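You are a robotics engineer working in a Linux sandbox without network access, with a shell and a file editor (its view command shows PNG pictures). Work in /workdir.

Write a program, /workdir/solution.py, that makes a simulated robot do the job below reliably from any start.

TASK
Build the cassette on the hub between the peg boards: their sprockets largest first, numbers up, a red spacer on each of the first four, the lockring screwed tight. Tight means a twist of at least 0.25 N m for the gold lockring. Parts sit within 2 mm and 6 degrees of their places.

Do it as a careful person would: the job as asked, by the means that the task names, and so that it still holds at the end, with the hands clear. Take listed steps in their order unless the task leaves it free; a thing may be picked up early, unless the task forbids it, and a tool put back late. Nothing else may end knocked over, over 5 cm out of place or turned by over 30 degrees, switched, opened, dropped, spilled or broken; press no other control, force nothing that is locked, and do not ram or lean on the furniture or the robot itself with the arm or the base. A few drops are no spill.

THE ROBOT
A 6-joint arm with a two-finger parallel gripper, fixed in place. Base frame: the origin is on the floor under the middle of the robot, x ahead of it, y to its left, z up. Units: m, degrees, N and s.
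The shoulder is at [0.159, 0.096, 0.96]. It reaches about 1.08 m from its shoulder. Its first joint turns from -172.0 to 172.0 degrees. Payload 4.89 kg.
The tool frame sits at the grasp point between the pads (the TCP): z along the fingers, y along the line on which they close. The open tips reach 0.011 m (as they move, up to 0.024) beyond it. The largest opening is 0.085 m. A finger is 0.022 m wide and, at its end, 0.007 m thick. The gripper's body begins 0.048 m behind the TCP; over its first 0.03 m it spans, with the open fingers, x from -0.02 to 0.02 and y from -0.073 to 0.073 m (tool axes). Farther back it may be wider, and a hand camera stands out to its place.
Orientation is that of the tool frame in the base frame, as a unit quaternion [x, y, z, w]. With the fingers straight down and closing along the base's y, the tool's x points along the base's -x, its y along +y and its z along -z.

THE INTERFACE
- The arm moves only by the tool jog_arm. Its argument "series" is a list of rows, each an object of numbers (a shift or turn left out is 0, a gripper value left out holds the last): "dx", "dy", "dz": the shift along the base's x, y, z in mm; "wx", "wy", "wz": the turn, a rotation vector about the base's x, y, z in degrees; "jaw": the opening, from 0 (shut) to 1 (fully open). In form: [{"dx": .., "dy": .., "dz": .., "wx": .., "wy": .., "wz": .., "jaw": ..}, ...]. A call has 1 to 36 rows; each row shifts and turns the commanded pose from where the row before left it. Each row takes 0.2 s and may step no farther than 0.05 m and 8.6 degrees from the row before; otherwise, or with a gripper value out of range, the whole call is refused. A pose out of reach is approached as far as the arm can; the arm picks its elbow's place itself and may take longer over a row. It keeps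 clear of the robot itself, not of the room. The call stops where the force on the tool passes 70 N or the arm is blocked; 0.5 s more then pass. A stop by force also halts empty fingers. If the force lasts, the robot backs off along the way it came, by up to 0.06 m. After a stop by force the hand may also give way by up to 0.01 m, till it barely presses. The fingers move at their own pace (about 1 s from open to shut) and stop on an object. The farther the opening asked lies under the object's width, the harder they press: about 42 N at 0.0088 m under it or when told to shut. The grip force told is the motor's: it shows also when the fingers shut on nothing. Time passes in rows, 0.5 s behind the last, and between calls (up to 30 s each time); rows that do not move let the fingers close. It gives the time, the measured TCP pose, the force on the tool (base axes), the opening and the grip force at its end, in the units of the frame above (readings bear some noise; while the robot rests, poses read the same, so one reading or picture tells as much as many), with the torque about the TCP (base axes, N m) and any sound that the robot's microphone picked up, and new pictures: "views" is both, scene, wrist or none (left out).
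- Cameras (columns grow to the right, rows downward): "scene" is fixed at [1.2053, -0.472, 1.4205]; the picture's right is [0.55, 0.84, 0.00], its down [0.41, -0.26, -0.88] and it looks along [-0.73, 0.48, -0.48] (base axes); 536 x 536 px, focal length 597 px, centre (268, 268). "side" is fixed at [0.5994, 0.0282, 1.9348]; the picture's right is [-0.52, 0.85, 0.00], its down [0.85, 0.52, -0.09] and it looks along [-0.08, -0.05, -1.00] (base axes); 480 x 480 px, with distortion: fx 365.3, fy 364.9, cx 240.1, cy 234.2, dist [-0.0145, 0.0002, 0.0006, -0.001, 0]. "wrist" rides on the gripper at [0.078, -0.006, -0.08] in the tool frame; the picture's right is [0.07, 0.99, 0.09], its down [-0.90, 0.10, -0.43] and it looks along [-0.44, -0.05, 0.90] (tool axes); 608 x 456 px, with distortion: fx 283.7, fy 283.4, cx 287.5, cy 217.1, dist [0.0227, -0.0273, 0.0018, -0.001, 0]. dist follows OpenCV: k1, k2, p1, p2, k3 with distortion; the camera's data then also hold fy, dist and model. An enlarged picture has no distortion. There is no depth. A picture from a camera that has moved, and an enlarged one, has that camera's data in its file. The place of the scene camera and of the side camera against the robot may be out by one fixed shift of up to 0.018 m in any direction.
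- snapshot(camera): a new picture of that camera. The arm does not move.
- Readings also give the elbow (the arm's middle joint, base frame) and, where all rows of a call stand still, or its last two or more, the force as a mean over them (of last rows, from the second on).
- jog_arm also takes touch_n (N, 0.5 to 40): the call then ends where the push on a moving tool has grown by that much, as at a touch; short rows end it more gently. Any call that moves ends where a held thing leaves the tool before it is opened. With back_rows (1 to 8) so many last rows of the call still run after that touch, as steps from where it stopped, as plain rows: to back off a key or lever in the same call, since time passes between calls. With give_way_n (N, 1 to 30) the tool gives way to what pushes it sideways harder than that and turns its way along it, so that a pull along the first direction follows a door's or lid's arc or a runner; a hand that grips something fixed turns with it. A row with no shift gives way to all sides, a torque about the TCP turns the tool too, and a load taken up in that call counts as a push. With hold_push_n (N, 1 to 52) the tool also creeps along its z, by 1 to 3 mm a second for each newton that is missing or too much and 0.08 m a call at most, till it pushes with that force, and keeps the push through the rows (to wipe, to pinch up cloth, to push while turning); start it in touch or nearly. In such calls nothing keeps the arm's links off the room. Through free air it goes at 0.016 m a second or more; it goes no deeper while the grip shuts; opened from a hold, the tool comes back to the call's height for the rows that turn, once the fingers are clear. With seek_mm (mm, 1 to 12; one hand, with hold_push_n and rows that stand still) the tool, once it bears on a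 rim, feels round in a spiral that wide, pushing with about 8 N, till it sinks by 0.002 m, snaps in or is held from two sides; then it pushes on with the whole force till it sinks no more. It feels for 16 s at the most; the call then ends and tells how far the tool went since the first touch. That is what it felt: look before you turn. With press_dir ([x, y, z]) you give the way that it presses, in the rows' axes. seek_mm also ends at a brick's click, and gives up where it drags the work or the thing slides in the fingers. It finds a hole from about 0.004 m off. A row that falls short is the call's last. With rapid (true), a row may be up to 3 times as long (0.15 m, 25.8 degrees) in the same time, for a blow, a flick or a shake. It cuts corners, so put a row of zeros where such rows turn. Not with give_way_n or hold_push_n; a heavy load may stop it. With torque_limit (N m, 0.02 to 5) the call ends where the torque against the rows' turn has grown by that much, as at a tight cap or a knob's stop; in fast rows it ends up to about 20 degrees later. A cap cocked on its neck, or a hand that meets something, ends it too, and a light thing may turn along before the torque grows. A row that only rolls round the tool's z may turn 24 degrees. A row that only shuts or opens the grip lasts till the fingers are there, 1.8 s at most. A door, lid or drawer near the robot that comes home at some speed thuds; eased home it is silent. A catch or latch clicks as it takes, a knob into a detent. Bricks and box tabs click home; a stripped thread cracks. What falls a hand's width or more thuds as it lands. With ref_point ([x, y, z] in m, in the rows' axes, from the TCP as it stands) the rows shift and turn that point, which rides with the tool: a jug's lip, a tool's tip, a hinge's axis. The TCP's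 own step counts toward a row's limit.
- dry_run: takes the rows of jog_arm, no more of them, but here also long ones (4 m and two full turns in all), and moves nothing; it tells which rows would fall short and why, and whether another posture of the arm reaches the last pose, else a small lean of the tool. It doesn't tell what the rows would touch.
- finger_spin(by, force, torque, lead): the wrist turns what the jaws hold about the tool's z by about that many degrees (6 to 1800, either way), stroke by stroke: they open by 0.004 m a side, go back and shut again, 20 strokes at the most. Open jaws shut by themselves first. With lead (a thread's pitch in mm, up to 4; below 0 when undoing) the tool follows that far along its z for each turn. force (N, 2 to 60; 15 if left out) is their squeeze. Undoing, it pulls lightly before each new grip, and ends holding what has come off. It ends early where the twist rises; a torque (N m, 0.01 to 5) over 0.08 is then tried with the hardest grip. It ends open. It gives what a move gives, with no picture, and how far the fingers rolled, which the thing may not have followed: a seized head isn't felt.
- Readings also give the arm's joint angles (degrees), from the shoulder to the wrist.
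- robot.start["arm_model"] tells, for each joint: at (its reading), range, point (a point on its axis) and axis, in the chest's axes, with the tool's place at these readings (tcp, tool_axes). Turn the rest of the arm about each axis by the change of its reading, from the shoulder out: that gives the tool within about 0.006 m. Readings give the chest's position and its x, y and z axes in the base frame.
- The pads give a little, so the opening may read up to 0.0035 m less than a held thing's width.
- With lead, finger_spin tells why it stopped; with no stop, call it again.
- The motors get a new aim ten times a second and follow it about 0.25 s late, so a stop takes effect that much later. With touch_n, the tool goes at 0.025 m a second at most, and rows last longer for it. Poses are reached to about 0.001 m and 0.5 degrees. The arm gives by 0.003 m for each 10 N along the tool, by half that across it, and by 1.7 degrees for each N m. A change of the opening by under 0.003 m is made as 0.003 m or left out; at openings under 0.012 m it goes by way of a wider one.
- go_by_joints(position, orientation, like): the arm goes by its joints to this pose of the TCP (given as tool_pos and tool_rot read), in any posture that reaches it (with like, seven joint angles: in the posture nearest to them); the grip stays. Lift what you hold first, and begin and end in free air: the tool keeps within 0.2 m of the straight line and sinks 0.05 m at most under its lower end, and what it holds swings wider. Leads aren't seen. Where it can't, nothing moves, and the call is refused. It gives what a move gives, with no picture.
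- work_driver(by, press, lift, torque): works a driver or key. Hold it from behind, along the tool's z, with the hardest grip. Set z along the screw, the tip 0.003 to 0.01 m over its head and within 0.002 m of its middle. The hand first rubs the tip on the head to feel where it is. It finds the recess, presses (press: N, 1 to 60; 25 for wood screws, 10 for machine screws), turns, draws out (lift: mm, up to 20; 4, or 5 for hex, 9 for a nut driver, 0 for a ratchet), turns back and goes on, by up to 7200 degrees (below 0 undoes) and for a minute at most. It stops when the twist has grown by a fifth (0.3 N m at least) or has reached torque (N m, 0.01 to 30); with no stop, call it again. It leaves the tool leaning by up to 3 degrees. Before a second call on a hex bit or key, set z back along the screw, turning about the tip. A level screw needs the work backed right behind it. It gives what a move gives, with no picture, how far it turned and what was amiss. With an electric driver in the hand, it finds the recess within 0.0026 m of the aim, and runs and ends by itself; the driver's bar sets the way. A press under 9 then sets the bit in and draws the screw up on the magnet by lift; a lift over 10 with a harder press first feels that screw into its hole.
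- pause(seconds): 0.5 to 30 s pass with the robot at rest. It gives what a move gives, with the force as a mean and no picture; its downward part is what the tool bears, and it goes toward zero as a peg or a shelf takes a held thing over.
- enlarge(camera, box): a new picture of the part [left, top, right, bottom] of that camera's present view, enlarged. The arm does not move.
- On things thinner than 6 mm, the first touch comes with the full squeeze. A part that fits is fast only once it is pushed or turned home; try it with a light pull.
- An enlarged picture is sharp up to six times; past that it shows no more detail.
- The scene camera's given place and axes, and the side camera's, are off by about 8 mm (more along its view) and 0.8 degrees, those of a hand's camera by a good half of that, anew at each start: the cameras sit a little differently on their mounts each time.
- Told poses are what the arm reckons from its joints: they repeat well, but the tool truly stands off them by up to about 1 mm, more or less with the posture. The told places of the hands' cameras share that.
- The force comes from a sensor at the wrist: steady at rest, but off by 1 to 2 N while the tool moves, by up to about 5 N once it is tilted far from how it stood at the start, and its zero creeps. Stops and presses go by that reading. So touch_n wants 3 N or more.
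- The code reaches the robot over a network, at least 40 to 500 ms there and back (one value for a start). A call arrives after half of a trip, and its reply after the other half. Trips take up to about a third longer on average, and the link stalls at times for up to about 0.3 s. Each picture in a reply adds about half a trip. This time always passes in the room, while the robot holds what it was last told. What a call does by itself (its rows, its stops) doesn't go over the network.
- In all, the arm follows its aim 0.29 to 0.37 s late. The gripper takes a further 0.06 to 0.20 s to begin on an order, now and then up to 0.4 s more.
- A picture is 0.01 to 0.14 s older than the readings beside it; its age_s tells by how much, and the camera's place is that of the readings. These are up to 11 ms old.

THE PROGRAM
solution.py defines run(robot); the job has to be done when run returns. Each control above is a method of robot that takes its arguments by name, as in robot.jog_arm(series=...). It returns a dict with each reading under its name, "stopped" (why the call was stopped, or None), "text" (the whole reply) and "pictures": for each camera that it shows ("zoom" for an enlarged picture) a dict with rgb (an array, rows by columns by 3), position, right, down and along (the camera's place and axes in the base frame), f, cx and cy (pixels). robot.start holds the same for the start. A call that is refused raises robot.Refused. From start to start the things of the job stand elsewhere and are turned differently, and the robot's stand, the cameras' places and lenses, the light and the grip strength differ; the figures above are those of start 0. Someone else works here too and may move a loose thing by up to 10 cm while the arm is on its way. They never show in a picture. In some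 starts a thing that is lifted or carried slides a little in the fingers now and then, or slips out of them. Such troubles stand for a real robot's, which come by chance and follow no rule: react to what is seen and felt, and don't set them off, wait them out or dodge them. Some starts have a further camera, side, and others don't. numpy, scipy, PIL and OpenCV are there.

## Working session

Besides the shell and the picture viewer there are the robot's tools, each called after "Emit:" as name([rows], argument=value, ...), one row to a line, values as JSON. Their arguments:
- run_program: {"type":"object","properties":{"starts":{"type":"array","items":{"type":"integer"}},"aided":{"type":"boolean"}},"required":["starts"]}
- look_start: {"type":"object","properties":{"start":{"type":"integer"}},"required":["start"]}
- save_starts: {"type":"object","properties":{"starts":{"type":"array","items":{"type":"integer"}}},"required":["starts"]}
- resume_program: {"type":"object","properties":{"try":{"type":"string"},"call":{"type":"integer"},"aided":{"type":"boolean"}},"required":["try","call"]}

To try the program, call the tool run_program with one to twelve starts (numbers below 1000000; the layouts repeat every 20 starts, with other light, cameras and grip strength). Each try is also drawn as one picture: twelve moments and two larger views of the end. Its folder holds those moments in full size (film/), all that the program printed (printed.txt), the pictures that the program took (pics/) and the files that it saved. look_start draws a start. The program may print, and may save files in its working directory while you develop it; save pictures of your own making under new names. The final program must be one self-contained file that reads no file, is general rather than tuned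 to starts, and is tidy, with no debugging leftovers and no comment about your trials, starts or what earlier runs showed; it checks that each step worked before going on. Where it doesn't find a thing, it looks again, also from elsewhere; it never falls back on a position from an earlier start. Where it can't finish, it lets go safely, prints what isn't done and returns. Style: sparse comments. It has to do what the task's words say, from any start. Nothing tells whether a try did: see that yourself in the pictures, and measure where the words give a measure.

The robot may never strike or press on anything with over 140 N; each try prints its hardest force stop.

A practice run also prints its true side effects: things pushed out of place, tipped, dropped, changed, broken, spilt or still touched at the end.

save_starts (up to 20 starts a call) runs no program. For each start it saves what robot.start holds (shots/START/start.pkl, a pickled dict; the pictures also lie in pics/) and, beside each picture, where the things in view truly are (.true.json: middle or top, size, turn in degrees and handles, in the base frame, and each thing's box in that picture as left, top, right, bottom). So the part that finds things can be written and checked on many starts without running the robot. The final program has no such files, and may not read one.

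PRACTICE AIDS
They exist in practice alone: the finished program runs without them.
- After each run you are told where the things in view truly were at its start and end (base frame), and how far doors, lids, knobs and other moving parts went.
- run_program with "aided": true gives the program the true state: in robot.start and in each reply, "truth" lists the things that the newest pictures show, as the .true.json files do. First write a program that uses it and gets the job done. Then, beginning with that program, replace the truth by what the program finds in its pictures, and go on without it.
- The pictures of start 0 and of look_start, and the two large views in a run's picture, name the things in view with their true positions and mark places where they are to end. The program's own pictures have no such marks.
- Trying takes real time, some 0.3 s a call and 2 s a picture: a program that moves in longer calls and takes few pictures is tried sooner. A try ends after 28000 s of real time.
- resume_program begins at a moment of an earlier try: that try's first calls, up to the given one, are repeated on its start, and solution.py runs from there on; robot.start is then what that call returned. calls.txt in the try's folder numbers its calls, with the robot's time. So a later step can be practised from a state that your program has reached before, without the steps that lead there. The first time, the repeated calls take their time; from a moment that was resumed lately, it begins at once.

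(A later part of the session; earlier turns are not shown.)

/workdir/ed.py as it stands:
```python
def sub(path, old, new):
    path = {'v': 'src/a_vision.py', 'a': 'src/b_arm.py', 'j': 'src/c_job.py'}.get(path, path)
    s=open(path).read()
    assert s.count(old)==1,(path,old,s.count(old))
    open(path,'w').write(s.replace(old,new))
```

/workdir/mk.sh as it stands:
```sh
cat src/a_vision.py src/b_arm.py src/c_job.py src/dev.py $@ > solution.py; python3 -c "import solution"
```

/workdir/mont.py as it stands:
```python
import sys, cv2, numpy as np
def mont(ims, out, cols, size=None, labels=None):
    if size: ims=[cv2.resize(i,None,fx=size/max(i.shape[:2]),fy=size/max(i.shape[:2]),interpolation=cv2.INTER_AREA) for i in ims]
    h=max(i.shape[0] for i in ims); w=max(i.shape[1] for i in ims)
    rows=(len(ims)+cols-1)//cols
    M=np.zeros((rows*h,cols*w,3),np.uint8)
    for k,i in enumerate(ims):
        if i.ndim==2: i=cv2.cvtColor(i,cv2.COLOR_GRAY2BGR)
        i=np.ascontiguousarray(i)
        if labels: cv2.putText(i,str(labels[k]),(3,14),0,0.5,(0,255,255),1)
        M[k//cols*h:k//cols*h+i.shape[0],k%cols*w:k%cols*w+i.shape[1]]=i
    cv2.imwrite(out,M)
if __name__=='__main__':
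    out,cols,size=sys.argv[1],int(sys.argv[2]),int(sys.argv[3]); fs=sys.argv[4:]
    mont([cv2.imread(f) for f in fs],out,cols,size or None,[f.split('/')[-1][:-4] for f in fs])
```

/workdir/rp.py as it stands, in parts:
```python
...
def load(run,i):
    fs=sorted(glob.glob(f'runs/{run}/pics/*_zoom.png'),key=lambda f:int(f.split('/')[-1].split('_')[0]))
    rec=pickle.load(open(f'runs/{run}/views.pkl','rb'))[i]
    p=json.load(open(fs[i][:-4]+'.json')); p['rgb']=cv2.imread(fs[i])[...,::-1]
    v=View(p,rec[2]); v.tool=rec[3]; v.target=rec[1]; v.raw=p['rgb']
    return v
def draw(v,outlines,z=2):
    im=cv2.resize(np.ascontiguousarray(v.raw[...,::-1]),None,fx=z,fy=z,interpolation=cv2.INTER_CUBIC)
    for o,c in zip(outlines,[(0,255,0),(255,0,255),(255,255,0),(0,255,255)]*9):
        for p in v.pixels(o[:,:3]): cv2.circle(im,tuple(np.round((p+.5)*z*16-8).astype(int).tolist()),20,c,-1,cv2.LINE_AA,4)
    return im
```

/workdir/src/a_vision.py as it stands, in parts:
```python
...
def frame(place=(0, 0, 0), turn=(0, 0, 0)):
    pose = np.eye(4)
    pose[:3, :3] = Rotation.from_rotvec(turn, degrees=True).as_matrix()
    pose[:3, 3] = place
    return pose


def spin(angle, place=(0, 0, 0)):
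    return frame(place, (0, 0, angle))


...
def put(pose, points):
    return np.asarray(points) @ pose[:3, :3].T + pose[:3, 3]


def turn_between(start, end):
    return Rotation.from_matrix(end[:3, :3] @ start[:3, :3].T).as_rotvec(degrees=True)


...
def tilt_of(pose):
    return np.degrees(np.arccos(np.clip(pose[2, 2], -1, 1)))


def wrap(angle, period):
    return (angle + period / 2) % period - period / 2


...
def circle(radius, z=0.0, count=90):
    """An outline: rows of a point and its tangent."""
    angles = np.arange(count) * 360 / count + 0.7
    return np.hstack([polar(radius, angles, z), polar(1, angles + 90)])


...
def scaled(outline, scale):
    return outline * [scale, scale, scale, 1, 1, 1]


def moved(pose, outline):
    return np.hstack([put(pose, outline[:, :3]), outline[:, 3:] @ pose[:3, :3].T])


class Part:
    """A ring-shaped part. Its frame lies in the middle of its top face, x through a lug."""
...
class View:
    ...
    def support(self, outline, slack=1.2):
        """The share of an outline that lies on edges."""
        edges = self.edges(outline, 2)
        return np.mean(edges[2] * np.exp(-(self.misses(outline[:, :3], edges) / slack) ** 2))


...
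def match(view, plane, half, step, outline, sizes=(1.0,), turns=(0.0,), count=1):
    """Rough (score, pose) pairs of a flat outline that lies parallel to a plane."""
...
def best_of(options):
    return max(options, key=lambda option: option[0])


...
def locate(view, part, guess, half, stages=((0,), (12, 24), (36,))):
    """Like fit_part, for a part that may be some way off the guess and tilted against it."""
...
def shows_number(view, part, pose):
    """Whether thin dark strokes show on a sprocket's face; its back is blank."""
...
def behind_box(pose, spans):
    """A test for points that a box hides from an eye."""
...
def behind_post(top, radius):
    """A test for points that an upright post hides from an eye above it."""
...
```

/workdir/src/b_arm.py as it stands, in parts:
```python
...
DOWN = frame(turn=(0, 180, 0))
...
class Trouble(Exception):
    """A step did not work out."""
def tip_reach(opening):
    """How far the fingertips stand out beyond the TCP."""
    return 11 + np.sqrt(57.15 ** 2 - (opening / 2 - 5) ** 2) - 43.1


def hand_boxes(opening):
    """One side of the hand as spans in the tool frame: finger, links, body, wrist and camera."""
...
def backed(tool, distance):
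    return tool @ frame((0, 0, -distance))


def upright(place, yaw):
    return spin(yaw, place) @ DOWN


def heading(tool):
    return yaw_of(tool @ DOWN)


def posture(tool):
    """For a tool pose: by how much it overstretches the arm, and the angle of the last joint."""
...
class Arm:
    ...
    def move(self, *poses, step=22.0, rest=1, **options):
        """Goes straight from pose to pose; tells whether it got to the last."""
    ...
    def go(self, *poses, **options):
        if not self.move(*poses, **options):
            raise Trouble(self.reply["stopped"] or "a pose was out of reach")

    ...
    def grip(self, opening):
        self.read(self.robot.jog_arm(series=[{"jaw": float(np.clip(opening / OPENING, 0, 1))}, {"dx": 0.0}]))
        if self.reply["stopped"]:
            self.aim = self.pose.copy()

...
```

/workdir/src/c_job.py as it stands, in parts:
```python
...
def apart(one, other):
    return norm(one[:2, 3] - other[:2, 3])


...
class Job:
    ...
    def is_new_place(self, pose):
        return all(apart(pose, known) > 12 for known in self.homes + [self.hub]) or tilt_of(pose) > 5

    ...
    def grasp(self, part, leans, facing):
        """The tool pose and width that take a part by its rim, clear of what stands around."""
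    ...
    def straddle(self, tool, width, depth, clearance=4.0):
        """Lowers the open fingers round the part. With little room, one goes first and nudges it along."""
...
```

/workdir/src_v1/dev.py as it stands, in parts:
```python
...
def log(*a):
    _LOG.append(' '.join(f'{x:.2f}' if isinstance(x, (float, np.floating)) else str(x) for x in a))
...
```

```bash
cd /workdir && sed -n 260,500p src/c_job.py; cat src/dev.py src/drop.py src/exp.py src/res.py
```

```text
        tool, width, depth, shallow = self.grasp(part, leans, facing)
        clearance = 4 + 11 * np.tan(np.radians(tilt_of(inv(before) @ tool @ DOWN)))
        self.misses.append(tool)
        arm.grip(width + 9)
        self.travel(backed(tool, depth + clearance + 4), self.is_new_place(before) or shallow)
        if not self.recognise(part, before, 5) or norm(part.pose - before) > 4 or norm(turn_between(before, part.pose)) > 6:
            self.misses.pop()
            raise Trouble(f"the {part.name} has moved")
        held = inv(tool) @ before
        tool = backed(part.pose @ inv(held), -1.2 * shallow)
        short = self.straddle(tool, width, depth + 1.2 * shallow, clearance)
        if depth + 1.2 * shallow - short < 1.5:
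            raise Trouble(f"a finger landed on something beside the {part.name}")
        arm.grip(0)
        log(' shut', arm.opening, 'expect', width, arm.force, arm.reply['grasp_force'])
        if abs(arm.opening - width) > 4:
            raise Trouble(f"the fingers missed the {part.name}")
        self.held, self.origin = frame((0, 0, max(0, short - 1.2 * shallow))) @ held, arm.pose
        if self.on_hub(part.pose):
            level = spin(yaw_of(part.pose), (*self.hub[:2, 3], part.pose[2, 3] + 2)) @ inv(self.held)
            arm.go(level, raised(level, max(0, self.hub[2, 3] - part.pose[2, 3]) + 12), step=1.5, touch_n=15)
        else:
            arm.go(raised(arm.aim, 12), step=4, rest=0)
        self.misses.pop()

    def check_grip(self, part):
        """Measures anew how the part sits in the fingers."""
        arm = self.arm
        view = arm.look((arm.pose @ self.held)[:3, 3], part.radius + 10)
        support, pose = locate(view, part, arm.pose @ self.held, 12)
        new = inv(arm.pose) @ pose
        log(' hand', support, new[:3, 3] - self.held[:3, 3], turn_between(self.held, new), 'w', arm.opening, 'vs hub', pose[:3, 3] - self.hub[:3, 3], tilt_of(pose), 'F', arm.force)
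        if support < SEEN:
            raise Trouble(f"the {part.name} is not seen in the fingers")
        self.held, part.pose = inv(arm.pose) @ pose, pose

    def let_go(self, part):
        part.pose = self.arm.pose @ self.held
        self.arm.grip(self.arm.opening + 9)
        self.held = None

    def free_hand(self, part):
        """After a mishap: puts down what is still held, or notes that it fell."""
        arm = self.arm
        if self.held is None:
            if arm.reply["grasp_force"] > 5:
                arm.grip(max(arm.opening, 2 * part.radius) + 9)
            return
        arm.grip(0)
        if arm.opening < 1.5 * part.radius:
            self.held = None
            part.pose, self.lost_near = None, (arm.pose + self.origin)[:2, 3] / 2
            return
        try:
            self.travel(raised(self.origin, 14), feel=True)
            arm.move(self.origin, step=2, touch_n=4)
        except Trouble:
            arm.move(raised(arm.aim, self.bench - arm.aim[2, 3]), step=4, touch_n=4)
        self.let_go(part)

    # ---- turning over

    def lies_face_down(self, part):
        for turn in (50, -50):
            if not part.face_up:
                self.confirm(part, (turn,))
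        return not part.face_up

    def row(self):
        """A frame on the bench amid the pegs, with its y along their rows."""
        places = np.array([home[:2, 3] for home in self.homes])
        along = np.linalg.svd(places - places.mean(0))[2][0]
        return spin(wrap(np.degrees(np.arctan2(along[1], along[0])) - 90, 180), (*places.mean(0), self.bench))

    def bare_spot(self, part):
        """A place beyond the boards where the part has room to lie."""
        for end in sorted((self.row() @ frame((0, side, 0)) for side in (-450, 450)), key=lambda end: abs(norm(end[:2, 3]) - 740)):
            self.travel(end @ upright((-80, 0, 250), 0))
            points, room = clearances(self.arm.look(end[:3, 3], 170), end, 170)
            room = np.min([room] + [norm(points[:, :2] - home[:2, 3], axis=1) - 45 for home in self.homes], axis=0)
            best = (np.minimum(room, part.radius + 40) - 0.2 * norm(points - end[:3, 3], axis=1)).argmax()
            log('FLIP spot', points[best] - end[:3, 3], room[best], posture(upright(points[best] + [0, 0, 50], 0))[0])
            if room[best] > part.radius + 20 and posture(upright(points[best] + [0, 0, 50], 0))[0] < 0:
                return spin(yaw_of(end), points[best])
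        raise Lost(f"there is no room to turn the {part.name} over")

    def lay_on(self, part, peg):
        arm = self.arm
        seat = spin(yaw_of(DOWN @ self.held), peg[:3, 3])
        self.travel(raised(seat, 20) @ inv(self.held))
        self.check_grip(part)
        arm.settle(raised(seat, 8) @ inv(self.held))
        arm.move(seat @ inv(self.held), step=1, touch_n=4)
        self.let_go(part)

    def turn_over(self, part):
        """One step of it: the sprocket goes onto a tall peg, or from there onto its edge, to tip over."""
        pegs = [home for home in self.homes if home[2, 3] > self.bench + 40
                and all(other.pose is None or apart(other.pose, home) > 30 for other in self.waiting[1:])]
        if not pegs:
            raise Lost(f"there is no free peg to turn the {part.name} over from")
        peg = min(pegs, key=lambda home: home[1, 3])
        log('FLIP', part.name, part.pose[:3, 3] - peg[:3, 3], tilt_of(part.pose))
        if norm((part.pose - peg)[:3, 3]) > 8:
            self.pick(part)
            return self.lay_on(part, peg)
        tool = self.bare_spot(part) @ frame((0.7 * part.radius, 0, 0), (0, -46, 0)) @ DOWN
        self.pick(part, (60,), yaw_of(self.row()) + 180)
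        edge, hand = put(tool @ self.held, part.rim[:, :3]), put(tool, hand_points(OPENING))
        self.travel(raised(tool, self.bench + 45 - edge[:, 2].min()))
        self.arm.move(raised(tool, self.bench + max(2 - edge[:, 2].min(), 8 - hand[:, 2].min())), step=3, touch_n=4)
        self.let_go(part)
        self.arm.go(backed(self.arm.aim, 70), step=6)
        part.pose, self.lost_near = None, tool[:2, 3]

    # ---- placing

    def tool_for(self, part, height, back=0.0, dip=0.0):
        """The tool pose that holds the part's underside over the hub, set back and with its near edge dipped."""
        yaw = yaw_of(DOWN @ self.held)
        if part.teeth:
            yaw -= wrap(yaw - yaw_of(self.hub), SPLINE_PITCH)
        underside = frame(self.hub[:3, 3] + [-back, 0, height], (0, -dip, 0))
        return underside @ spin(yaw, (0, 0, part.height)) @ inv(self.held)

    def lowest(self, part):
        """How low the held part's underside can go before it, or a fingertip, meets the stack."""
        points = put(self.tool_for(part, 0), hand_points(self.arm.opening))
        tips = points[norm(points[:, :2] - self.hub[:2, 3], axis=1) < 55, 2].min()
        return max(self.seat_of(part)[2, 3] - part.height - self.hub[2, 3], self.floor - tips) + 0.8

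    def thread_on(self, part):
        """Starts the held part on the hub. A thin sprocket is hooked on by its near edge first."""
        arm = self.arm
        self.carry(self.tool_for(part, 17))
        for _ in range(5):
            self.check_grip(part)
            depth = max(-3.7 if part.kind == "spacer" else -3, self.lowest(part))
            path = [(max(4, depth + 2), 0, 0), (depth, 0, 0)]
            if part.teeth and part.height == part.band and depth < -1.5:
                path[:1] = (5, 2, 6), (0.3, 2, 6), (0.3, -0.7, 6), (-1.5, -0.5, 3)
            way = [self.tool_for(part, *point) for point in path]
            arm.settle(way[0])
            arm.move(*way[1:], step=1, rest=2, touch_n=8)
            self.check_grip(part)
            under = put(part.pose, (0, 0, -part.height)) - self.hub[:3, 3]
            if under[2] < depth + 1.3 and norm(under[:2]) < 1.5 and tilt_of(part.pose) < 5:
                return under[2]
            arm.go(raised(arm.aim, 8), step=2, rest=2)
        raise Trouble(f"the {part.name} does not go onto the hub")

    def place(self, part):
        arm = self.arm
        height = self.thread_on(part)
        yaw = yaw_of(part.pose) - (wrap(yaw_of(part.pose) - yaw_of(self.hub), SPLINE_PITCH) if part.teeth else 0)
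        tool = spin(yaw, (*self.hub[:2, 3], part.pose[2, 3])) @ inv(self.held)
        goal = raised(tool, min(0, self.lowest(part) - height))
        arm.move(tool, goal, step=1.5, touch_n=5)
        log(' down', self.lowest(part), arm.pose[:3, 3] - goal[:3, 3], arm.force)
        self.let_go(part)
        part.pose = self.seat_of(part) @ spin(yaw)

    def screw_down(self, part):
        arm = self.arm
        width = 2 * part.radius
        tool = upright((*self.hub[:2, 3], part.pose[2, 3] + tip_reach(width) - part.band + 3), 0)
        arm.grip(width + 9)
        self.travel(backed(tool, 14))
        if self.straddle(tool, width, part.band - 3) > 2:
            raise Trouble("a finger landed on the lockring")
        arm.grip(0)
        arm.move(backed(arm.aim, -2), step=0.7, touch_n=4)
        for torque in (TIGHTENING_TORQUE, TIGHTENING_TORQUE, 0.9 * TIGHTENING_TORQUE):
            self.twists += 1
            if self.twists > 6:
                raise Lost("the lockring does not come tight")
            stop = arm.twist(torque)
            if stop:
                self.tight = "torque asked" in stop
                break

    def install(self, part):
        """Looks where the part is and does what is still missing, until it is seen in its place."""
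        self.misses = []
        for _ in range(10):
            try:
                self.find(part)
                if self.is_seated(part) and (self.tight or part.kind != "lockring"):
                    return
                above = part.pose[2, 3] - self.seat_of(part)[2, 3]
                if part.kind == "lockring" and apart(part.pose, self.hub) < 2 and above < 5.5 and tilt_of(part.pose) < 5:
                    self.screw_down(part)
                elif self.lies_face_down(part):
                    self.turn_over(part)
                else:
                    self.pick(part)
                    self.place(part)
            except Lost:
                raise
            except Trouble as trouble:
                log('TROUBLE', trouble, self.arm.pose[:3, 3] - self.hub[:3, 3], self.arm.opening)
                self.free_hand(part)
        raise Trouble(f"the {part.name} could not be put in its place")

    def build(self):
        self.find_hub()
        for k, teeth in enumerate(TEETH):
            self.waiting.append(Part("sprocket", self.scale, teeth))
            if k < SPACERS:
                self.waiting.append(Part("spacer", self.scale))
        self.waiting.append(Part("lockring", self.scale))
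        for spot in BOARD_SPOTS:
            self.scan(self.waiting, self.hub[:2, 3] + spot, 185)
        self.homes = [part.pose for part in self.waiting if part.pose is not None]
        log('inventory', len(self.homes))
        while self.waiting:
            part = self.waiting[0]
            self.install(part)
            log('DONE', part.name)
            self.stack.append(self.waiting.pop(0))
            self.level += part.height
            if part.teeth:
                self.floor = self.level

    def withdraw(self):
        if self.hub is not None:
            self.travel(upright(self.hub[:3, 3] + [-60, 0, 170], 0))


def run(robot):
    job = Job(robot)
    try:
        job.build()
        print("The cassette is built and its lockring is tight.")
    except (Trouble, robot.Refused) as trouble:
        print(f"Not done: {trouble}. Still to fit:", ", ".join(part.name for part in job.waiting) or "everything")
    try:
        job.withdraw()
    except (Trouble, robot.Refused) as trouble:
        print(f"The hand could not be withdrawn: {trouble}.")


import pickle as _pickle, traceback as _tb
_LOG = []
_VIEWS = []
np.set_printoptions(precision=2, suppress=True, linewidth=200, legacy='1.25')
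def log(*a):
    _LOG.append(' '.join(f'{x:.2f}' if isinstance(x, (float, np.floating)) else str(x) for x in a))
_look = Arm.look
def _look2(self, target=None, radius=0.0):
    v = _look(self, target, radius)
    _VIEWS.append((len(_LOG), target, self.fix, self.pose))
    log(f'   #view {len(_VIEWS) - 1} t={self.reply["time_s"]}')
    return v
Arm.look = _look2
_read = Arm.read
def _read2(self, reply):
    _read(self, reply)
    extra = [l for l in reply['text'].split('\n') if l.split(':')[0] not in ('time_s', 'tool_pos', 'tool_rot', 'contact_force', 'mean force', 'torque', 'grip_width', 'grasp_force', 'joint angles', 'elbow', 'chest position', 'chest axes', 'fingers rolled', 'strokes') and not l.startswith('joints allow')]
    if extra: log('   NOTE', reply['time_s'], ' | '.join(extra)[:200])
Arm.read = _read2
_run = run
def run(robot):
    try:
        _run(robot)
    except Exception:
        log('CRASH', _tb.format_exc())
        raise
    finally:
        open('log.txt', 'w').write('\n'.join(_LOG) + '\n')
        _pickle.dump(_VIEWS, open('views.pkl', 'wb'))


_carry, _install, _screw = Job.carry, Job.install, Job.screw_down
def _carry2(self, goal):
    part = self.waiting[0]
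    if getattr(part, 'dropped', False):
        return _carry(self, goal)
    part.dropped = True
    real, arm = self.arm.robot, self.arm
    rng = np.random.default_rng(int(abs(self.hub[0, 3]) * 1000) + len(self.stack))
    class Proxy:
        def jog_arm(_, series, **k):
            arm.robot = real
            series = [dict(r) for r in (series + [{'dx': 0.0}] * 4)[:36]]
            n = int(rng.integers(0, len(series) - 6))
            series[n]['jaw'] = min(1, (arm.opening + 8) / 85)
            series[n + 5]['jaw'] = 0
            log('DROP', part.name, n, 'of', len(series) - 6)
            r = dict(real.jog_arm(series=series, **k))
            r['stopped'] = 'dropped'
            return r
    arm.robot = Proxy()
    _carry(self, goal)
class _Skip(Exception): pass
def _screw2(self, part): raise _Skip()
def _install2(self, part):
    try:
        _install(self, part)
    except _Skip:
        pass
    except Trouble as t:
        log('CRASH gave up', t)
        print('gave up:', t)
        part.height, part.teeth = 0, 0
Job.carry, Job.install, Job.screw_down = _carry2, _install2, _screw2

def _run(robot):
    j = restore(robot); arm = j.arm
    def trials(part, spot):
        for lean, corner, push in ((10, 11, 1), (10, 5, 1), (10, 5, 4), (-10, 5, 2), (6, 6, 2), (18, 3, 1), (18, 3, 4), (-18, 3, 2), (30, 1, 2)):
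            j.travel(upright((*part.pose[:2, 3], j.bench + 70), 0))
            if not j.recognise(part, part.pose, 30): print('lost'); return
            tool, width, depth, shallow = j.grasp(part, (0,), 0)
            arm.grip(width + 8)
            tool = spin(heading(tool), (*part.pose[:2, 3], j.bench)) @ frame((np.sign(lean) * corner, 0, 0), (0, lean, 0)) @ upright((-11 * np.sign(lean), 0, tip_reach(width)), 0)
            arm.settle(backed(tool, 7))
            arm.move(backed(tool, -push), step=2, rest=2)
            a = f'{part.name[:3]} {lean} {corner} {push} F {arm.force[2]:.1f}'
            arm.grip(0)
            b = f'| shut {arm.opening - width:.1f} F {arm.force[2]:.1f}'
            arm.move(raised(tool, 14), step=3, rest=0)
            arm.move(frame((0, 40, 14)) @ tool, frame((*(spot - part.pose[:2, 3]), 14)) @ tool, rest=10)
            c = f'| up {arm.opening - width:.1f}'
            if arm.opening > width - 4:
                guess = spin(yaw_of(part.pose), (*spot, j.bench + 16))
                s, part.pose = locate(arm.look(guess[:3, 3], part.radius + 12), part, guess, 12)
                c += f' z {part.pose[2, 3] - guess[2, 3]:.1f} tilt {tilt_of(part.pose):.1f}'
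                arm.move(raised(arm.aim, -12), step=3, rest=2)
            arm.grip(85)
            print(a, b, c)
    part = j.waiting[0]
    part.pose = spin(68.84, (495.07, -692.55, 879.23))
    trials(part, np.array([520., -680]))
    part = j.waiting[8]; j.waiting.insert(0, j.waiting.pop(8))
    j.find(part); j.pick(part)
    goal = spin(yaw_of(part.pose), (425, -665, j.bench + 13))
    j.travel(goal @ inv(j.held)); j.let_go(part); part.pose = raised(goal, -11)
    trials(part, goal[:2, 3])


def restore(robot):
    j = Job(robot)
    top, s = np.array([521.63, -275.91, 978.61]), 0.9554
    j.arm.fix, j.arm.blinds, j.scale = np.array([[0.9999692172544504, 0.002963023722692734, 0.007265330958782033, 5.252733037409415], [-0.002929750935207383, 0.9999851922891122, -0.004586039900081851, -1.5296835651971301], [-0.0072788119208788485, 0.004564613119011443, 0.9999630909209071, -0.45883516813781194], [0.0, 0.0, 0.0, 1.0]]), [behind_post(top, 16.3 * s)], s
    j.hub = spin(28.5, top)
    j.bench = j.floor = top[2] - HUB_HEIGHT * s
    j.level, j.cruise, j.lost_near, j.wood = top[2] - HUB_SEAT * s, top[2] + 55, top[:2], np.array([246.24734497070312, 160.716552734375, 88.65786743164062])
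    for k, teeth in enumerate(TEETH):
        j.waiting += [Part("sprocket", s, teeth)] + [Part("spacer", s)] * (k < SPACERS)
    j.waiting.append(Part("lockring", s))
    for name, place, yaw in [('spacer', [454.1, -468.8, 900.15], -0.01), ('spacer', [472.98, -545.97, 900.38], 0.02), ('19T sprocket', [568.31, -518.2, 925.56], -104.9), ('11T sprocket', [435.4, -390.01, 903.99], 108.49), ('15T sprocket', [539.81, -398.32, 899.84], 36.83), ('spacer', [446.73, -34.32, 899.92], 0.0), ('spacer', [444.44, -103.42, 900.22], -0.01), ('17T sprocket', [548.4, -82.96, 899.8], -81.97), ('21T sprocket', [554.98, 45.76, 925.36], 101.69), ('13T sprocket', [450.19, 44.94, 900.13], -81.61), ('lockring', [404.33, -241.36, 894.46], 0.0)]:
        p = next((p for p in j.waiting if p.name == name and p.pose is None), None)
        if p: p.pose = spin(yaw, place)
    j.homes = [p.pose for p in j.waiting if p.pose is not None]
    for ok in []:
        p = j.waiting.pop(0)
        if ok:
            j.stack.append(p); j.level += p.height; p.pose = frame((*top[:2], j.level))
            if p.teeth: j.floor = j.level
    return j
```

```bash
cd /workdir && cat rp.py vw.py sl.sh resume.py ed.py; ls runs | tail -30; grep -H "lockring seen" runs/012_start*/log.txt | awk '$3<0.68' | cut -c1-170 | head -30
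```

```text
import sys,glob,json,pickle,cv2,numpy as np
sys.path.insert(0,'/workdir')
from solution import *
from mont import mont
def load(run,i):
    fs=sorted(glob.glob(f'runs/{run}/pics/*_zoom.png'),key=lambda f:int(f.split('/')[-1].split('_')[0]))
    rec=pickle.load(open(f'runs/{run}/views.pkl','rb'))[i]
    p=json.load(open(fs[i][:-4]+'.json')); p['rgb']=cv2.imread(fs[i])[...,::-1]
    v=View(p,rec[2]); v.tool=rec[3]; v.target=rec[1]; v.raw=p['rgb']
    return v
def draw(v,outlines,z=2):
    im=cv2.resize(np.ascontiguousarray(v.raw[...,::-1]),None,fx=z,fy=z,interpolation=cv2.INTER_CUBIC)
    for o,c in zip(outlines,[(0,255,0),(255,0,255),(255,255,0),(0,255,255)]*9):
        for p in v.pixels(o[:,:3]): cv2.circle(im,tuple(np.round((p+.5)*z*16-8).astype(int).tolist()),20,c,-1,cv2.LINE_AA,4)
    return im
import sys,glob,subprocess
run=sys.argv[1]; idx=[int(a) for a in sys.argv[2:]]
fs=sorted(glob.glob(f'runs/{run}/pics/*_zoom.png'))
n=len(idx); cols=min(n,3) if n!=4 else 2
subprocess.run(['python3','mont.py','view/a.png',str(cols),str(800 if n<=2 else 640 if n==4 else 520)]+[fs[i] for i in idx])
# sh sl.sh RUN FROMPATTERN N : compact log excerpt
sed -n "/$2/,\$p" runs/$1/log.txt | sed -E 's/the force on the tool changed.*/touch/; s/; the commanded pose[^[]*//; s/ sprocket//; s/ off \[[^]]*\]//; s/  +/ /g; s/#view ([0-9]+) t=.*/v\1/' | awk '/^ v[0-9]/{printf "%s",$0; next} /^ (lugs|ink)/{printf "%s;",$0; next} {print}' | head -$3 | cut -c1-170
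"""python3 resume.py RUN VIEW -> src/res.py (restores the job's state as at that view); prints the call number"""
from rp import *
import re
run,V=sys.argv[1],int(sys.argv[2])
arr=lambda s:np.array(s.split(),float)
seen=[];inv_done=False;done=[];gave=False;wood=None
for l in open(f'runs/{run}/log.txt'):
    A=re.findall(r'\[([-\d. e+]*)\]',l)
    m=re.match(r'\s+#view (\d+)',l)
    if m:
        view=int(m.group(1))
        if view>=V: break
    if l.startswith('hub'): top=arr(A[1]); s=float(l.split()[-1])
    if l.startswith('spline'): yaw=float(l.split()[1])
    if l.startswith('sightings') and wood is None: wood=wood_colour(load(run,view))
    if l.startswith('inventory'): inv_done=True
    m=re.match(r'(.*) seen ([\d.]+).*yaw ([-\d.]+)',l)
    if m and not inv_done and float(m.group(2))>0.55: seen.append((m.group(1),arr(A[0]).tolist(),float(m.group(3))))
    if l.startswith('CRASH gave'): gave=True
    if l.startswith('DONE'): done.append(not gave); gave=False
fix=pickle.load(open(f'runs/{run}/views.pkl','rb'))[V][2]
open('src/res.py','w').write(f'''

def restore(robot):
    j = Job(robot)
    top, s = np.array({top.tolist()}), {s}
    j.arm.fix, j.arm.blinds, j.scale = np.array({fix.tolist()}), [behind_post(top, 16.3 * s)], s
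    j.hub = spin({yaw}, top)
    j.bench = j.floor = top[2] - HUB_HEIGHT * s
    j.level, j.cruise, j.lost_near, j.wood = top[2] - HUB_SEAT * s, top[2] + 55, top[:2], np.array({wood.tolist()})
    for k, teeth in enumerate(TEETH):
        j.waiting += [Part("sprocket", s, teeth)] + [Part("spacer", s)] * (k < SPACERS)
    j.waiting.append(Part("lockring", s))
    for name, place, yaw in {seen}:
        p = next((p for p in j.waiting if p.name == name and p.pose is None), None)
        if p: p.pose = spin(yaw, place)
    j.homes = [p.pose for p in j.waiting if p.pose is not None]
    for ok in {done}:
        p = j.waiting.pop(0)
        if ok:
            j.stack.append(p); j.level += p.height; p.pose = frame((*top[:2], j.level))
            if p.teeth: j.floor = j.level
    return j
''')
print([l.strip() for l in open(f'runs/{run}/calls.txt') if 'enlarge' in l][V])
def sub(path, old, new):
    path = {'v': 'src/a_vision.py', 'a': 'src/b_arm.py', 'j': 'src/c_job.py'}.get(path, path)
    s=open(path).read()
    assert s.count(old)==1,(path,old,s.count(old))
    open(path,'w').write(s.replace(old,new))
008_start7
009_start10
009_start12
009_start13
009_start14
009_start15
009_start17
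009_start18
009_start19
009_start4
009_start5
009_start6
009_start8
010_start13
011_start13
012_start20
012_start21
012_start22
012_start23
012_start24
012_start25
012_start26
012_start27
012_start29
012_start31
012_start32
012_start36
013_start23
014_start23
015_start23
runs/012_start20/log.txt:lockring seen 0.33 [681.28 -18.97 970.05] off [  6.65   0.16 -16.76] tilt 11.36 yaw 0.21 False
runs/012_start21/log.txt:lockring seen 0.33 [ 631.9  -317.17  975.04] off [  1.92  -1.58 -11.27] tilt 16.29 yaw 0.06 False
runs/012_start21/log.txt:lockring seen 0.65 [ 489.08 -360.25  887.29] off [-0.32  0.28 -1.03] tilt 4.19 yaw 0.01 True
runs/012_start21/log.txt:lockring seen 0.45 [ 488.85 -360.52  888.63] off [-0.23 -0.27  1.34] tilt 0.63 yaw -0.02 True
runs/012_start21/log.txt:lockring seen 0.48 [ 488.77 -360.25  888.23] off [-0.31 -0.    0.94] tilt 0.08 yaw -0.16 True
runs/012_start21/log.txt:lockring seen 0.62 [ 489.03 -360.66  889.  ] off [-0.06 -0.41  1.71] tilt 0.33 yaw 0.21 False
runs/012_start21/log.txt:lockring seen 0.66 [ 488.91 -360.4   887.45] off [  1.32  -1.63 -13.51] tilt 4.15 yaw 0.22 True
runs/012_start21/log.txt:lockring seen 0.44 [ 486.26 -360.45  892.06] off [-2.65 -0.05  4.6 ] tilt 11.54 yaw 0.45 True
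runs/012_start21/log.txt:lockring seen 0.47 [ 488.74 -360.25  888.29] off [-0.17  0.16  0.83] tilt 0.07 yaw 0.24 True
runs/012_start21/log.txt:lockring seen 0.61 [ 489.02 -360.47  888.93] off [ 0.11 -0.07  1.47] tilt 0.40 yaw 0.35 False
runs/012_start21/log.txt:lockring seen 0.51 [ 489.04 -359.47  888.09] off [ -1.21  10.28 -18.17] tilt 0.19 yaw -0.01 True
runs/012_start21/log.txt:lockring seen 0.45 [ 489.01 -360.5   888.73] off [-0.04 -1.03  0.64] tilt 0.17 yaw -0.05 True
runs/012_start21/log.txt:lockring seen 0.48 [ 488.7  -360.25  888.65] off [-0.35 -0.78  0.56] tilt 0.17 yaw -0.02 True
runs/012_start21/log.txt:lockring seen 0.61 [ 489.13 -360.71  888.8 ] off [ 0.08 -1.23  0.72] tilt 0.30 yaw 0.31 True
runs/012_start21/log.txt:lockring seen 0.61 [ 488.76 -360.47  889.02] off [-0.37  0.24  0.22] tilt 0.15 yaw 0.31 True
runs/012_start21/log.txt:lockring seen 0.59 [ 629.84 -315.54  995.94] off [-0.13  0.05  9.63] tilt 0.37 yaw 0.19 True
runs/012_start21/log.txt:lockring seen 0.59 [ 629.81 -315.55  996.16] off [-0.04 -0.02  0.22] tilt 0.24 yaw 0.19 True
runs/012_start21/log.txt:lockring seen 0.58 [ 629.99 -315.53  995.86] off [0.01 0.06 9.55] tilt 0.20 yaw -0.07 True
runs/012_start21/log.txt:lockring seen 0.62 [ 629.98 -315.71  996.16] off [-0.02 -0.19  0.3 ] tilt 0.22 yaw -0.16 True
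runs/012_start21/log.txt:lockring seen 0.57 [ 630.72 -314.82  995.81] off [0.75 0.76 9.5 ] tilt 0.22 yaw -0.25 True
runs/012_start21/log.txt:lockring seen 0.61 [ 630.46 -314.96  996.25] off [-0.27 -0.14  0.44] tilt 0.26 yaw -0.25 True
runs/012_start21/log.txt:lockring seen 0.57 [ 630.24 -316.06  995.9 ] off [ 0.27 -0.48  9.59] tilt 0.32 yaw -0.56 True
runs/012_start21/log.txt:lockring seen 0.61 [ 629.97 -316.22  996.  ] off [-0.28 -0.15  0.1 ] tilt 0.25 yaw -0.59 True
runs/012_start21/log.txt:lockring seen 0.58 [ 631.04 -315.66  996.01] off [ 1.06 -0.07  9.7 ] tilt 0.25 yaw -0.86 True
runs/012_start21/log.txt:lockring seen 0.62 [ 630.79 -315.68  995.94] off [-0.25 -0.02 -0.07] tilt 0.22 yaw -0.88 True
runs/012_start21/log.txt:lockring seen 0.59 [ 630.58 -315.62  995.8 ] off [ 0.6  -0.04  9.49] tilt 0.23 yaw -1.17 True
runs/012_start21/log.txt:lockring seen 0.61 [ 630.45 -315.63  995.98] off [-0.13 -0.01  0.18] tilt 0.24 yaw -1.16 True
runs/012_start21/log.txt:lockring seen 0.59 [ 629.6  -315.68  996.04] off [-0.38 -0.1   9.73] tilt 0.27 yaw -1.36 True
runs/012_start21/log.txt:lockring seen 0.60 [ 629.69 -315.82  996.1 ] off [ 0.09 -0.14  0.06] tilt 0.22 yaw -1.35 True
runs/012_start21/log.txt:lockring seen 0.58 [ 630.26 -315.87  996.16] off [ 0.28 -0.28  9.85] tilt 0.28 yaw -1.56 True
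```

```bash
cd /workdir && cp -r src src_v2 && cat > lk.py <<'E'
# list lockring views (run, view, support, pose)
import re,glob,pickle,numpy as np
out=[]
for f in sorted(glob.glob('runs/0[01][0-9]_start*/log.txt')):
    run=f.split('/')[1]
    if run[:3] not in('008','009','012'): continue
    for l in open(f):
        A=re.findall(r'\[([-\d. e+]*)\]',l)
        m=re.match(r'\s+#view (\d+)',l)
        if m: view=int(m.group(1))
        if l.startswith('hub'): top=np.array(A[1].split(),float); s=float(l.split()[-1])
        m=re.match(r'lockring seen ([\d.]+).*tilt ([\d.]+)',l)
        if m: out.append((run,view,float(m.group(1)),np.array(A[0].split(),float),s,top,float(m.group(2))))
pickle.dump(out,open('lk.pkl','wb'))
if __name__=='__main__':
    for r in out:
        if r[0][:3]=='012' and np.linalg.norm((r[3]-r[5])[:2])>20: print(r[0],r[1],r[2],np.round(r[3]-r[5]+[0,0,106*r[4]]),r[6])
E
python3 lk.py | awk '$3<0.7' | head -40
```

```text
012_start21 302 0.65 [-141.  -45.   10.] 4.19
012_start21 303 0.45 [-141.  -45.   11.] 0.63
012_start21 304 0.48 [-141.  -45.   10.] 0.08
012_start21 305 0.62 [-141.  -45.   11.] 0.33
012_start21 307 0.66 [-141.  -45.   10.] 4.15
012_start21 308 0.44 [-144.  -45.   14.] 11.54
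012_start21 309 0.47 [-141.  -45.   11.] 0.07
012_start21 310 0.61 [-141.  -45.   11.] 0.4
012_start21 312 0.51 [-141.  -44.   10.] 0.19
012_start21 313 0.45 [-141.  -45.   11.] 0.17
012_start21 314 0.48 [-141.  -45.   11.] 0.17
012_start21 315 0.61 [-141.  -45.   11.] 0.3
012_start21 316 0.61 [-141.  -45.   11.] 0.15
012_start23 187 0.59 [-108.  -15.   10.] 0.42
012_start23 188 0.51 [-108.  -15.   10.] 0.27
012_start23 189 0.63 [-108.  -15.   10.] 0.32
012_start26 205 0.66 [-100.  -17.   18.] 0.05
012_start27 156 0.47 [-90.  20.  18.] 9.91
012_start27 157 0.48 [-88.  21.  19.] 0.15
012_start27 159 0.47 [-90.  20.  18.] 9.94
012_start27 160 0.29 [-97.  17.  50.] 28.95
012_start27 161 0.47 [-90.  20.  18.] 9.95
012_start27 163 0.61 [-87.  22.  10.] 0.13
012_start27 164 0.54 [-88.  21.  11.] 0.44
012_start27 165 0.58 [-88.  21.  11.] 0.1
012_start32 321 0.54 [-56.  78.  18.] 11.38
012_start32 322 0.46 [-56.  80.  15.] 12.74
012_start32 323 0.52 [-52.  80.  11.] 0.51
012_start32 324 0.59 [-53.  80.  11.] 0.18
012_start32 325 0.58 [-53.  80.  11.] 0.66
012_start32 326 0.57 [-53.  80.  11.] 0.07
```

```bash
cd /workdir && sh mk.sh && cat > t10.py <<'E'
from rp import *
L=pickle.load(open('lk.pkl','rb'))
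ims=[]
for run,i in (('012_start21',304),('012_start23',188),('012_start27',165),('012_start32',323)):
    r=[x for x in L if x[0]==run and x[1]==i][0]
    v=load(run,i); s=r[4]; P=frame(r[3])
    best=sorted([(round(v.support(moved(P,scaled(circle(R,h),s))),2),round(R,1),round(h,2)) for R in np.arange(11,14,.1) for h in np.arange(5,9,.25)])[-3:]
    print(best)
    im=draw(v,[moved(P,scaled(circle(best[-1][1],best[-1][2],30),s)),moved(P,scaled(circle(19.4,0,30),s))],1)
    cv2.imwrite(f'view/k{len(ims)}.png',im); ims.append(f'view/k{len(ims)}.png')
import subprocess; subprocess.run(['python3','mont.py','view/a.png','2','560']+ims)
E
python3 t10.py
```

```text
[(0.71, 12.1, 6.0), (0.71, 12.2, 5.75), (0.79, 12.1, 5.75)]
[(0.76, 12.1, 6.0), (0.81, 12.1, 5.5), (0.86, 12.1, 5.75)]
[(0.59, 11.1, 6.75), (0.61, 11.0, 6.75), (0.64, 12.1, 5.5)]
[(0.72, 12.2, 5.5), (0.75, 12.2, 5.75), (0.78, 12.1, 5.75)]
```

View /workdir/view/a.png

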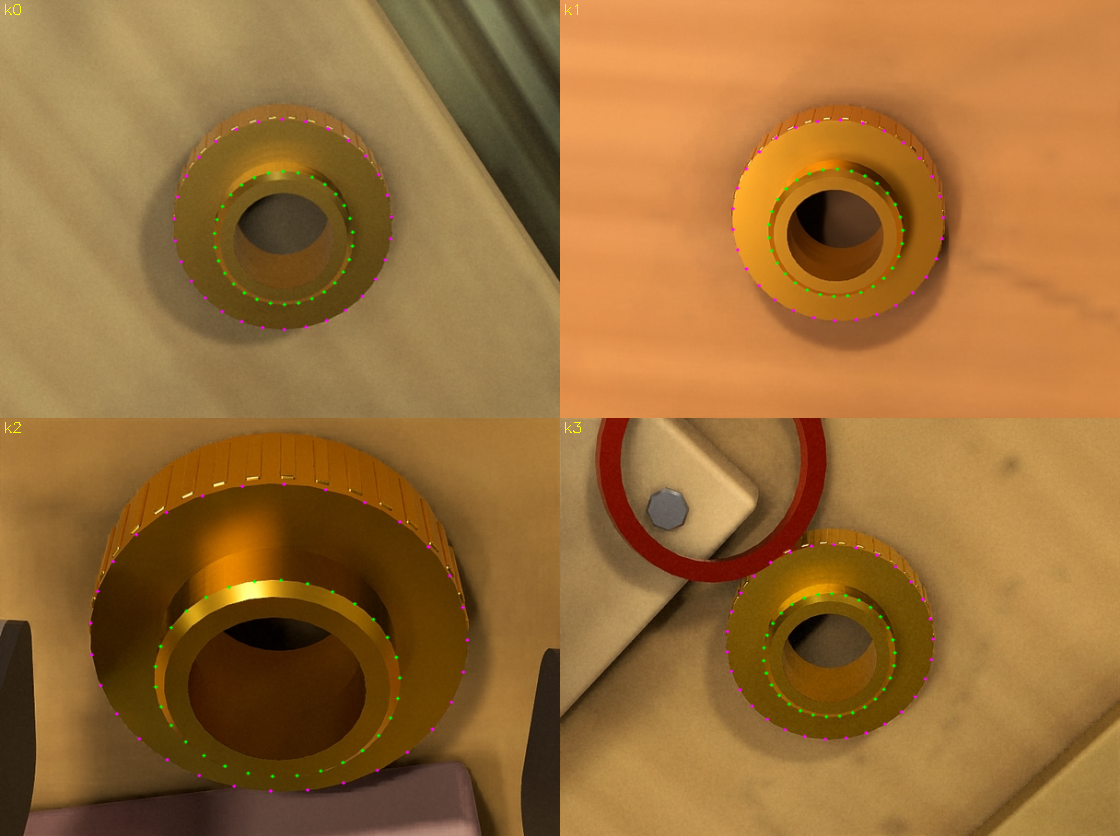

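```bash
cd /workdir && python3 - <<'E'
from ed import sub
sub('v','''        self.pose, self.face_up = None, not teeth
''','''        if kind == "upturned lockring":
            end = frame((0, 0, self.height - self.band))
            self.walls[1:] = (moved(end, self.bore), self.height, -1), (moved(end, circle(11.05 * scale)), 0, 1)
        self.pose, self.face_up = None, not teeth
''')
E
sh mk.sh; cat > t10.py <<'E'
from rp import *
import time
L=pickle.load(open('lk.pkl','rb'))
from multiprocessing import Pool
def f(r):
    run,i,sup,p,s,top,t=r
    v=load(run,i); v.blinds=[behind_post(top,16.3*s)]+[behind_box(v.tool@spin(side),box) for side in (0,180) for box in hand_boxes(48)[:2]]
    g=frame(v.target)
    a=locate(v,Part('lockring',s),g,12); b=locate(v,Part('upturned lockring',s),g,12,((0,),))
    return run,i,sup,round(a[0],2),round(b[0],2),round(b[1][2,3]-top[2]+106*s,1),round(tilt_of(b[1]),1)
sel=[r for r in L if r[2]>0.4 and (r[0][:3]=='009' or (r[0][:3]=='012' and np.linalg.norm((r[3]-r[5])[:2])>20))]
with Pool(2) as P: R=P.map(f,sel)
up=[r for r in R if r[3]>=r[4]]; dn=[r for r in R if r[3]<r[4]]
print(len(up),'up: min margin',sorted(up,key=lambda r:r[3]-r[4])[:6], 'min support',sorted(r[3] for r in up)[:8])
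for r in dn: print(*r)
E
OMP_NUM_THREADS=1 python3 t10.py
```

```text
131 up: min margin [('009_start15', 15, 0.72, 0.72, 0.38, 17.6, 0.3), ('009_start4', 16, 0.71, 0.71, 0.37, 17.6, 0.1), ('012_start26', 206, 0.74, 0.74, 0.4, 18.1, 0.3), ('012_start26', 205, 0.66, 0.66, 0.32, 18.0, 0.3), ('009_start4', 76, 0.72, 0.72, 0.37, 17.7, 0.4), ('012_start20', 14, 0.74, 0.74, 0.39, 17.8, 0.3)] min support [0.66, 0.7, 0.7, 0.71, 0.71, 0.71, 0.71, 0.72]
012_start21 302 0.65 0.65 0.93 11.1 0.1
012_start21 303 0.45 0.45 0.7 11.1 0.1
012_start21 304 0.48 0.47 0.71 10.5 0.2
012_start21 305 0.62 0.62 0.93 11.2 0.3
012_start21 307 0.66 0.66 0.93 11.1 0.1
012_start21 308 0.44 0.44 0.69 10.9 0.2
012_start21 309 0.47 0.47 0.72 10.5 0.2
012_start21 310 0.61 0.61 0.92 11.2 0.3
012_start21 312 0.51 0.51 0.73 10.3 0.2
012_start21 313 0.45 0.45 0.7 11.2 0.1
012_start21 314 0.48 0.48 0.71 10.8 0.2
012_start21 315 0.61 0.61 0.93 11.1 0.3
012_start21 316 0.61 0.62 0.74 11.2 0.1
012_start23 187 0.59 0.59 0.93 10.5 0.1
012_start23 188 0.51 0.5 0.8 10.3 0.1
012_start23 189 0.63 0.63 0.78 10.3 0.1
012_start27 156 0.47 0.47 0.67 10.6 0.2
012_start27 157 0.48 0.47 0.68 10.6 0.2
012_start27 159 0.47 0.47 0.68 10.8 0.2
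012_start27 161 0.47 0.47 0.67 10.7 0.2
012_start27 163 0.61 0.61 0.8 10.2 0.2
012_start27 164 0.54 0.54 0.81 10.7 0.2
012_start27 165 0.58 0.58 0.74 10.9 0.1
012_start32 321 0.54 0.54 0.71 10.7 0.2
012_start32 322 0.46 0.47 0.72 10.8 0.2
012_start32 323 0.52 0.52 0.75 10.7 0.3
012_start32 324 0.59 0.59 0.75 11.0 0.1
012_start32 325 0.58 0.57 0.79 10.9 0.2
012_start32 326 0.57 0.55 0.73 10.9 0.2
```

```bash
cd /workdir && python3 - <<'E'
from ed import sub
sub('j','''        support, pose = locate(view, part, guess, half)
        log(part.name, 'seen',''','''        support, pose = locate(view, part, guess, half)
        face_up = part.face_up
        if part.kind == "lockring":
            upturned = locate(view, Part("upturned lockring", self.scale), guess, half, [(0,)])
            face_up = support > upturned[0]
            support, pose = best_of([(support, pose), upturned])
        log(part.name, 'seen',''')
sub('j','''            part.face_up = shows_number(view, part, pose)
        part.pose = pose
''','''            face_up = shows_number(view, part, pose)
        part.pose, part.face_up = pose, face_up
''')
sub('j','''        options = []
        for turn in turns:
            for lean in leans:
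                for depth in np.arange(full, 1.9, -1):
                    tool = pose @ spin(turn) @ frame(turn=(0, lean, 0)) @ upright((0, 0, tip_reach(width) - depth), 0)
                    excess, wrist_turn = posture(backed(tool, depth + 8))
                    cost = abs(wrap(heading(tool) - facing, 360)) / 8 + 4 * (full - depth)
                    cost += abs(lean) + 2 * max(0, tilt_of(tool @ DOWN) - 12)
                    cost += 25 * sum(apart(tool, miss) < 12 and norm(turn_between(tool, miss)) < 25 for miss in self.misses)
                    if abs(wrist_turn) < 166:
                        options.append((cost + 10 * max(0, excess), tool, depth))
''','''        holds = [(abs(lean) + 4 * (full - depth), frame(turn=(0, lean, 0)) @ frame((0, 0, -depth)), depth)
                 for lean in leans for depth in np.arange(full, 4.4, -1)]
        # A thin part that lies flat can only be pinched by the corners of leaning pads.
        for lean in filter(None, leans):
            ahead = np.clip(2 * part.band / 3 / np.tan(np.radians(2 * lean)), -5, 5)
            corner = frame((ahead, 0, -part.band), (0, lean, 0)) @ frame((-PAD_HALF_WIDTH * np.sign(lean), 0, 0))
            holds.append((abs(lean) + 35, corner, part.band / np.cos(np.radians(lean))))
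        options = []
        for turn in turns:
            for cost, hold, depth in holds:
                tool = pose @ spin(turn) @ hold @ upright((0, 0, tip_reach(width)), 0)
                excess, wrist_turn = posture(backed(tool, depth + 8))
                cost += abs(wrap(heading(tool) - facing, 360)) / 8 + 2 * max(0, tilt_of(tool @ DOWN) - 12)
                cost += 25 * sum(apart(tool, miss) < 15 and abs(tool[:3, 1] @ miss[:3, 1]) > 0.94 for miss in self.misses)
                if abs(wrist_turn) < 166:
                    options.append((cost + 10 * max(0, excess), tool, depth))
''')
sub('j','return tool, width, depth, depth < full','return tool, width, depth, put(tool, hand)[:, 2].min() < ground + 1.5')
sub('j','if room > 6.5 or clearance > 15:','if room > 6.5:')
sub('j','''        tool, width, depth, shallow = self.grasp(part, leans, facing)
        clearance = 4 + 11 * np.tan(np.radians(tilt_of(inv(before) @ tool @ DOWN)))
''','''        tool, width, depth, grounded = self.grasp(part, leans, facing)
        clearance = 4 + PAD_HALF_WIDTH * np.sin(np.radians(tilt_of(inv(before) @ tool @ DOWN)))
        push = 2.2 * grounded
''')
sub('j','self.is_new_place(before) or shallow)','self.is_new_place(before) or grounded)')
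sub('j','''        tool = backed(part.pose @ inv(held), -1.2 * shallow)
        short = self.straddle(tool, width, depth + 1.2 * shallow, clearance)
        if depth + 1.2 * shallow - short < 1.5:
            raise Trouble(f"a finger landed on something beside the {part.name}")
        arm.grip(0)
''','''        short = self.straddle(backed(part.pose @ inv(held), -push), width, depth + push, clearance) - push
        if short > 0.7 * depth:
            raise Trouble(f"a finger landed on something beside the {part.name}")
        arm.grip(width - SQUEEZE)
''')
sub('j','max(0, short - 1.2 * shallow)','max(0, short)')
sub('j','''        arm.grip(0)
        if arm.opening < 1.5 * part.radius:
''','''        arm.move(rest=3)
        if arm.opening < arm.asked + SQUEEZE / 2:
''')
sub('a','OPENING = 85.1\n','OPENING, PAD_HALF_WIDTH, SQUEEZE = 85.1, 11.0, 14.0\n')
sub('a','[((-11, 11), (inner','[((-PAD_HALF_WIDTH, PAD_HALF_WIDTH), (inner')
sub('a','''    def grip(self, opening):
''','''    def grip(self, opening):
        self.asked = opening
''')
sub('a','''        self.aim = self.pose.copy()
        self.mount''','''        self.aim, self.asked = self.pose.copy(), self.opening
        self.mount''')
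sub('a','''        self.go(pose, step=4, rest=2)
''','''        self.go(pose, step=4, rest=2, touch_n=15)
''')
E
grep -h " shut " runs/009_start*/log.txt | awk '{print $2-$4, $NF}' | sort -n | awk '{a[NR]=$0} END{print a[1]; print a[int(NR/2)]; print a[NR]}'; grep -h "NOTE" runs/009_start*/log.txt | cut -c15-90 | sed -E 's/[0-9.-]+//g' | sort | uniq -c | sort -rn | head
```

```text
-1.91 35.70
-0.33 33.60
0.44 34.70
     29  stopped in row : the force on the tool changed by as much as was asked; th
     11  stopped: the twist at the wrist rose to the torque asked for
     11  stopped in row : the force on the tool changed by as much as was asked; t
```

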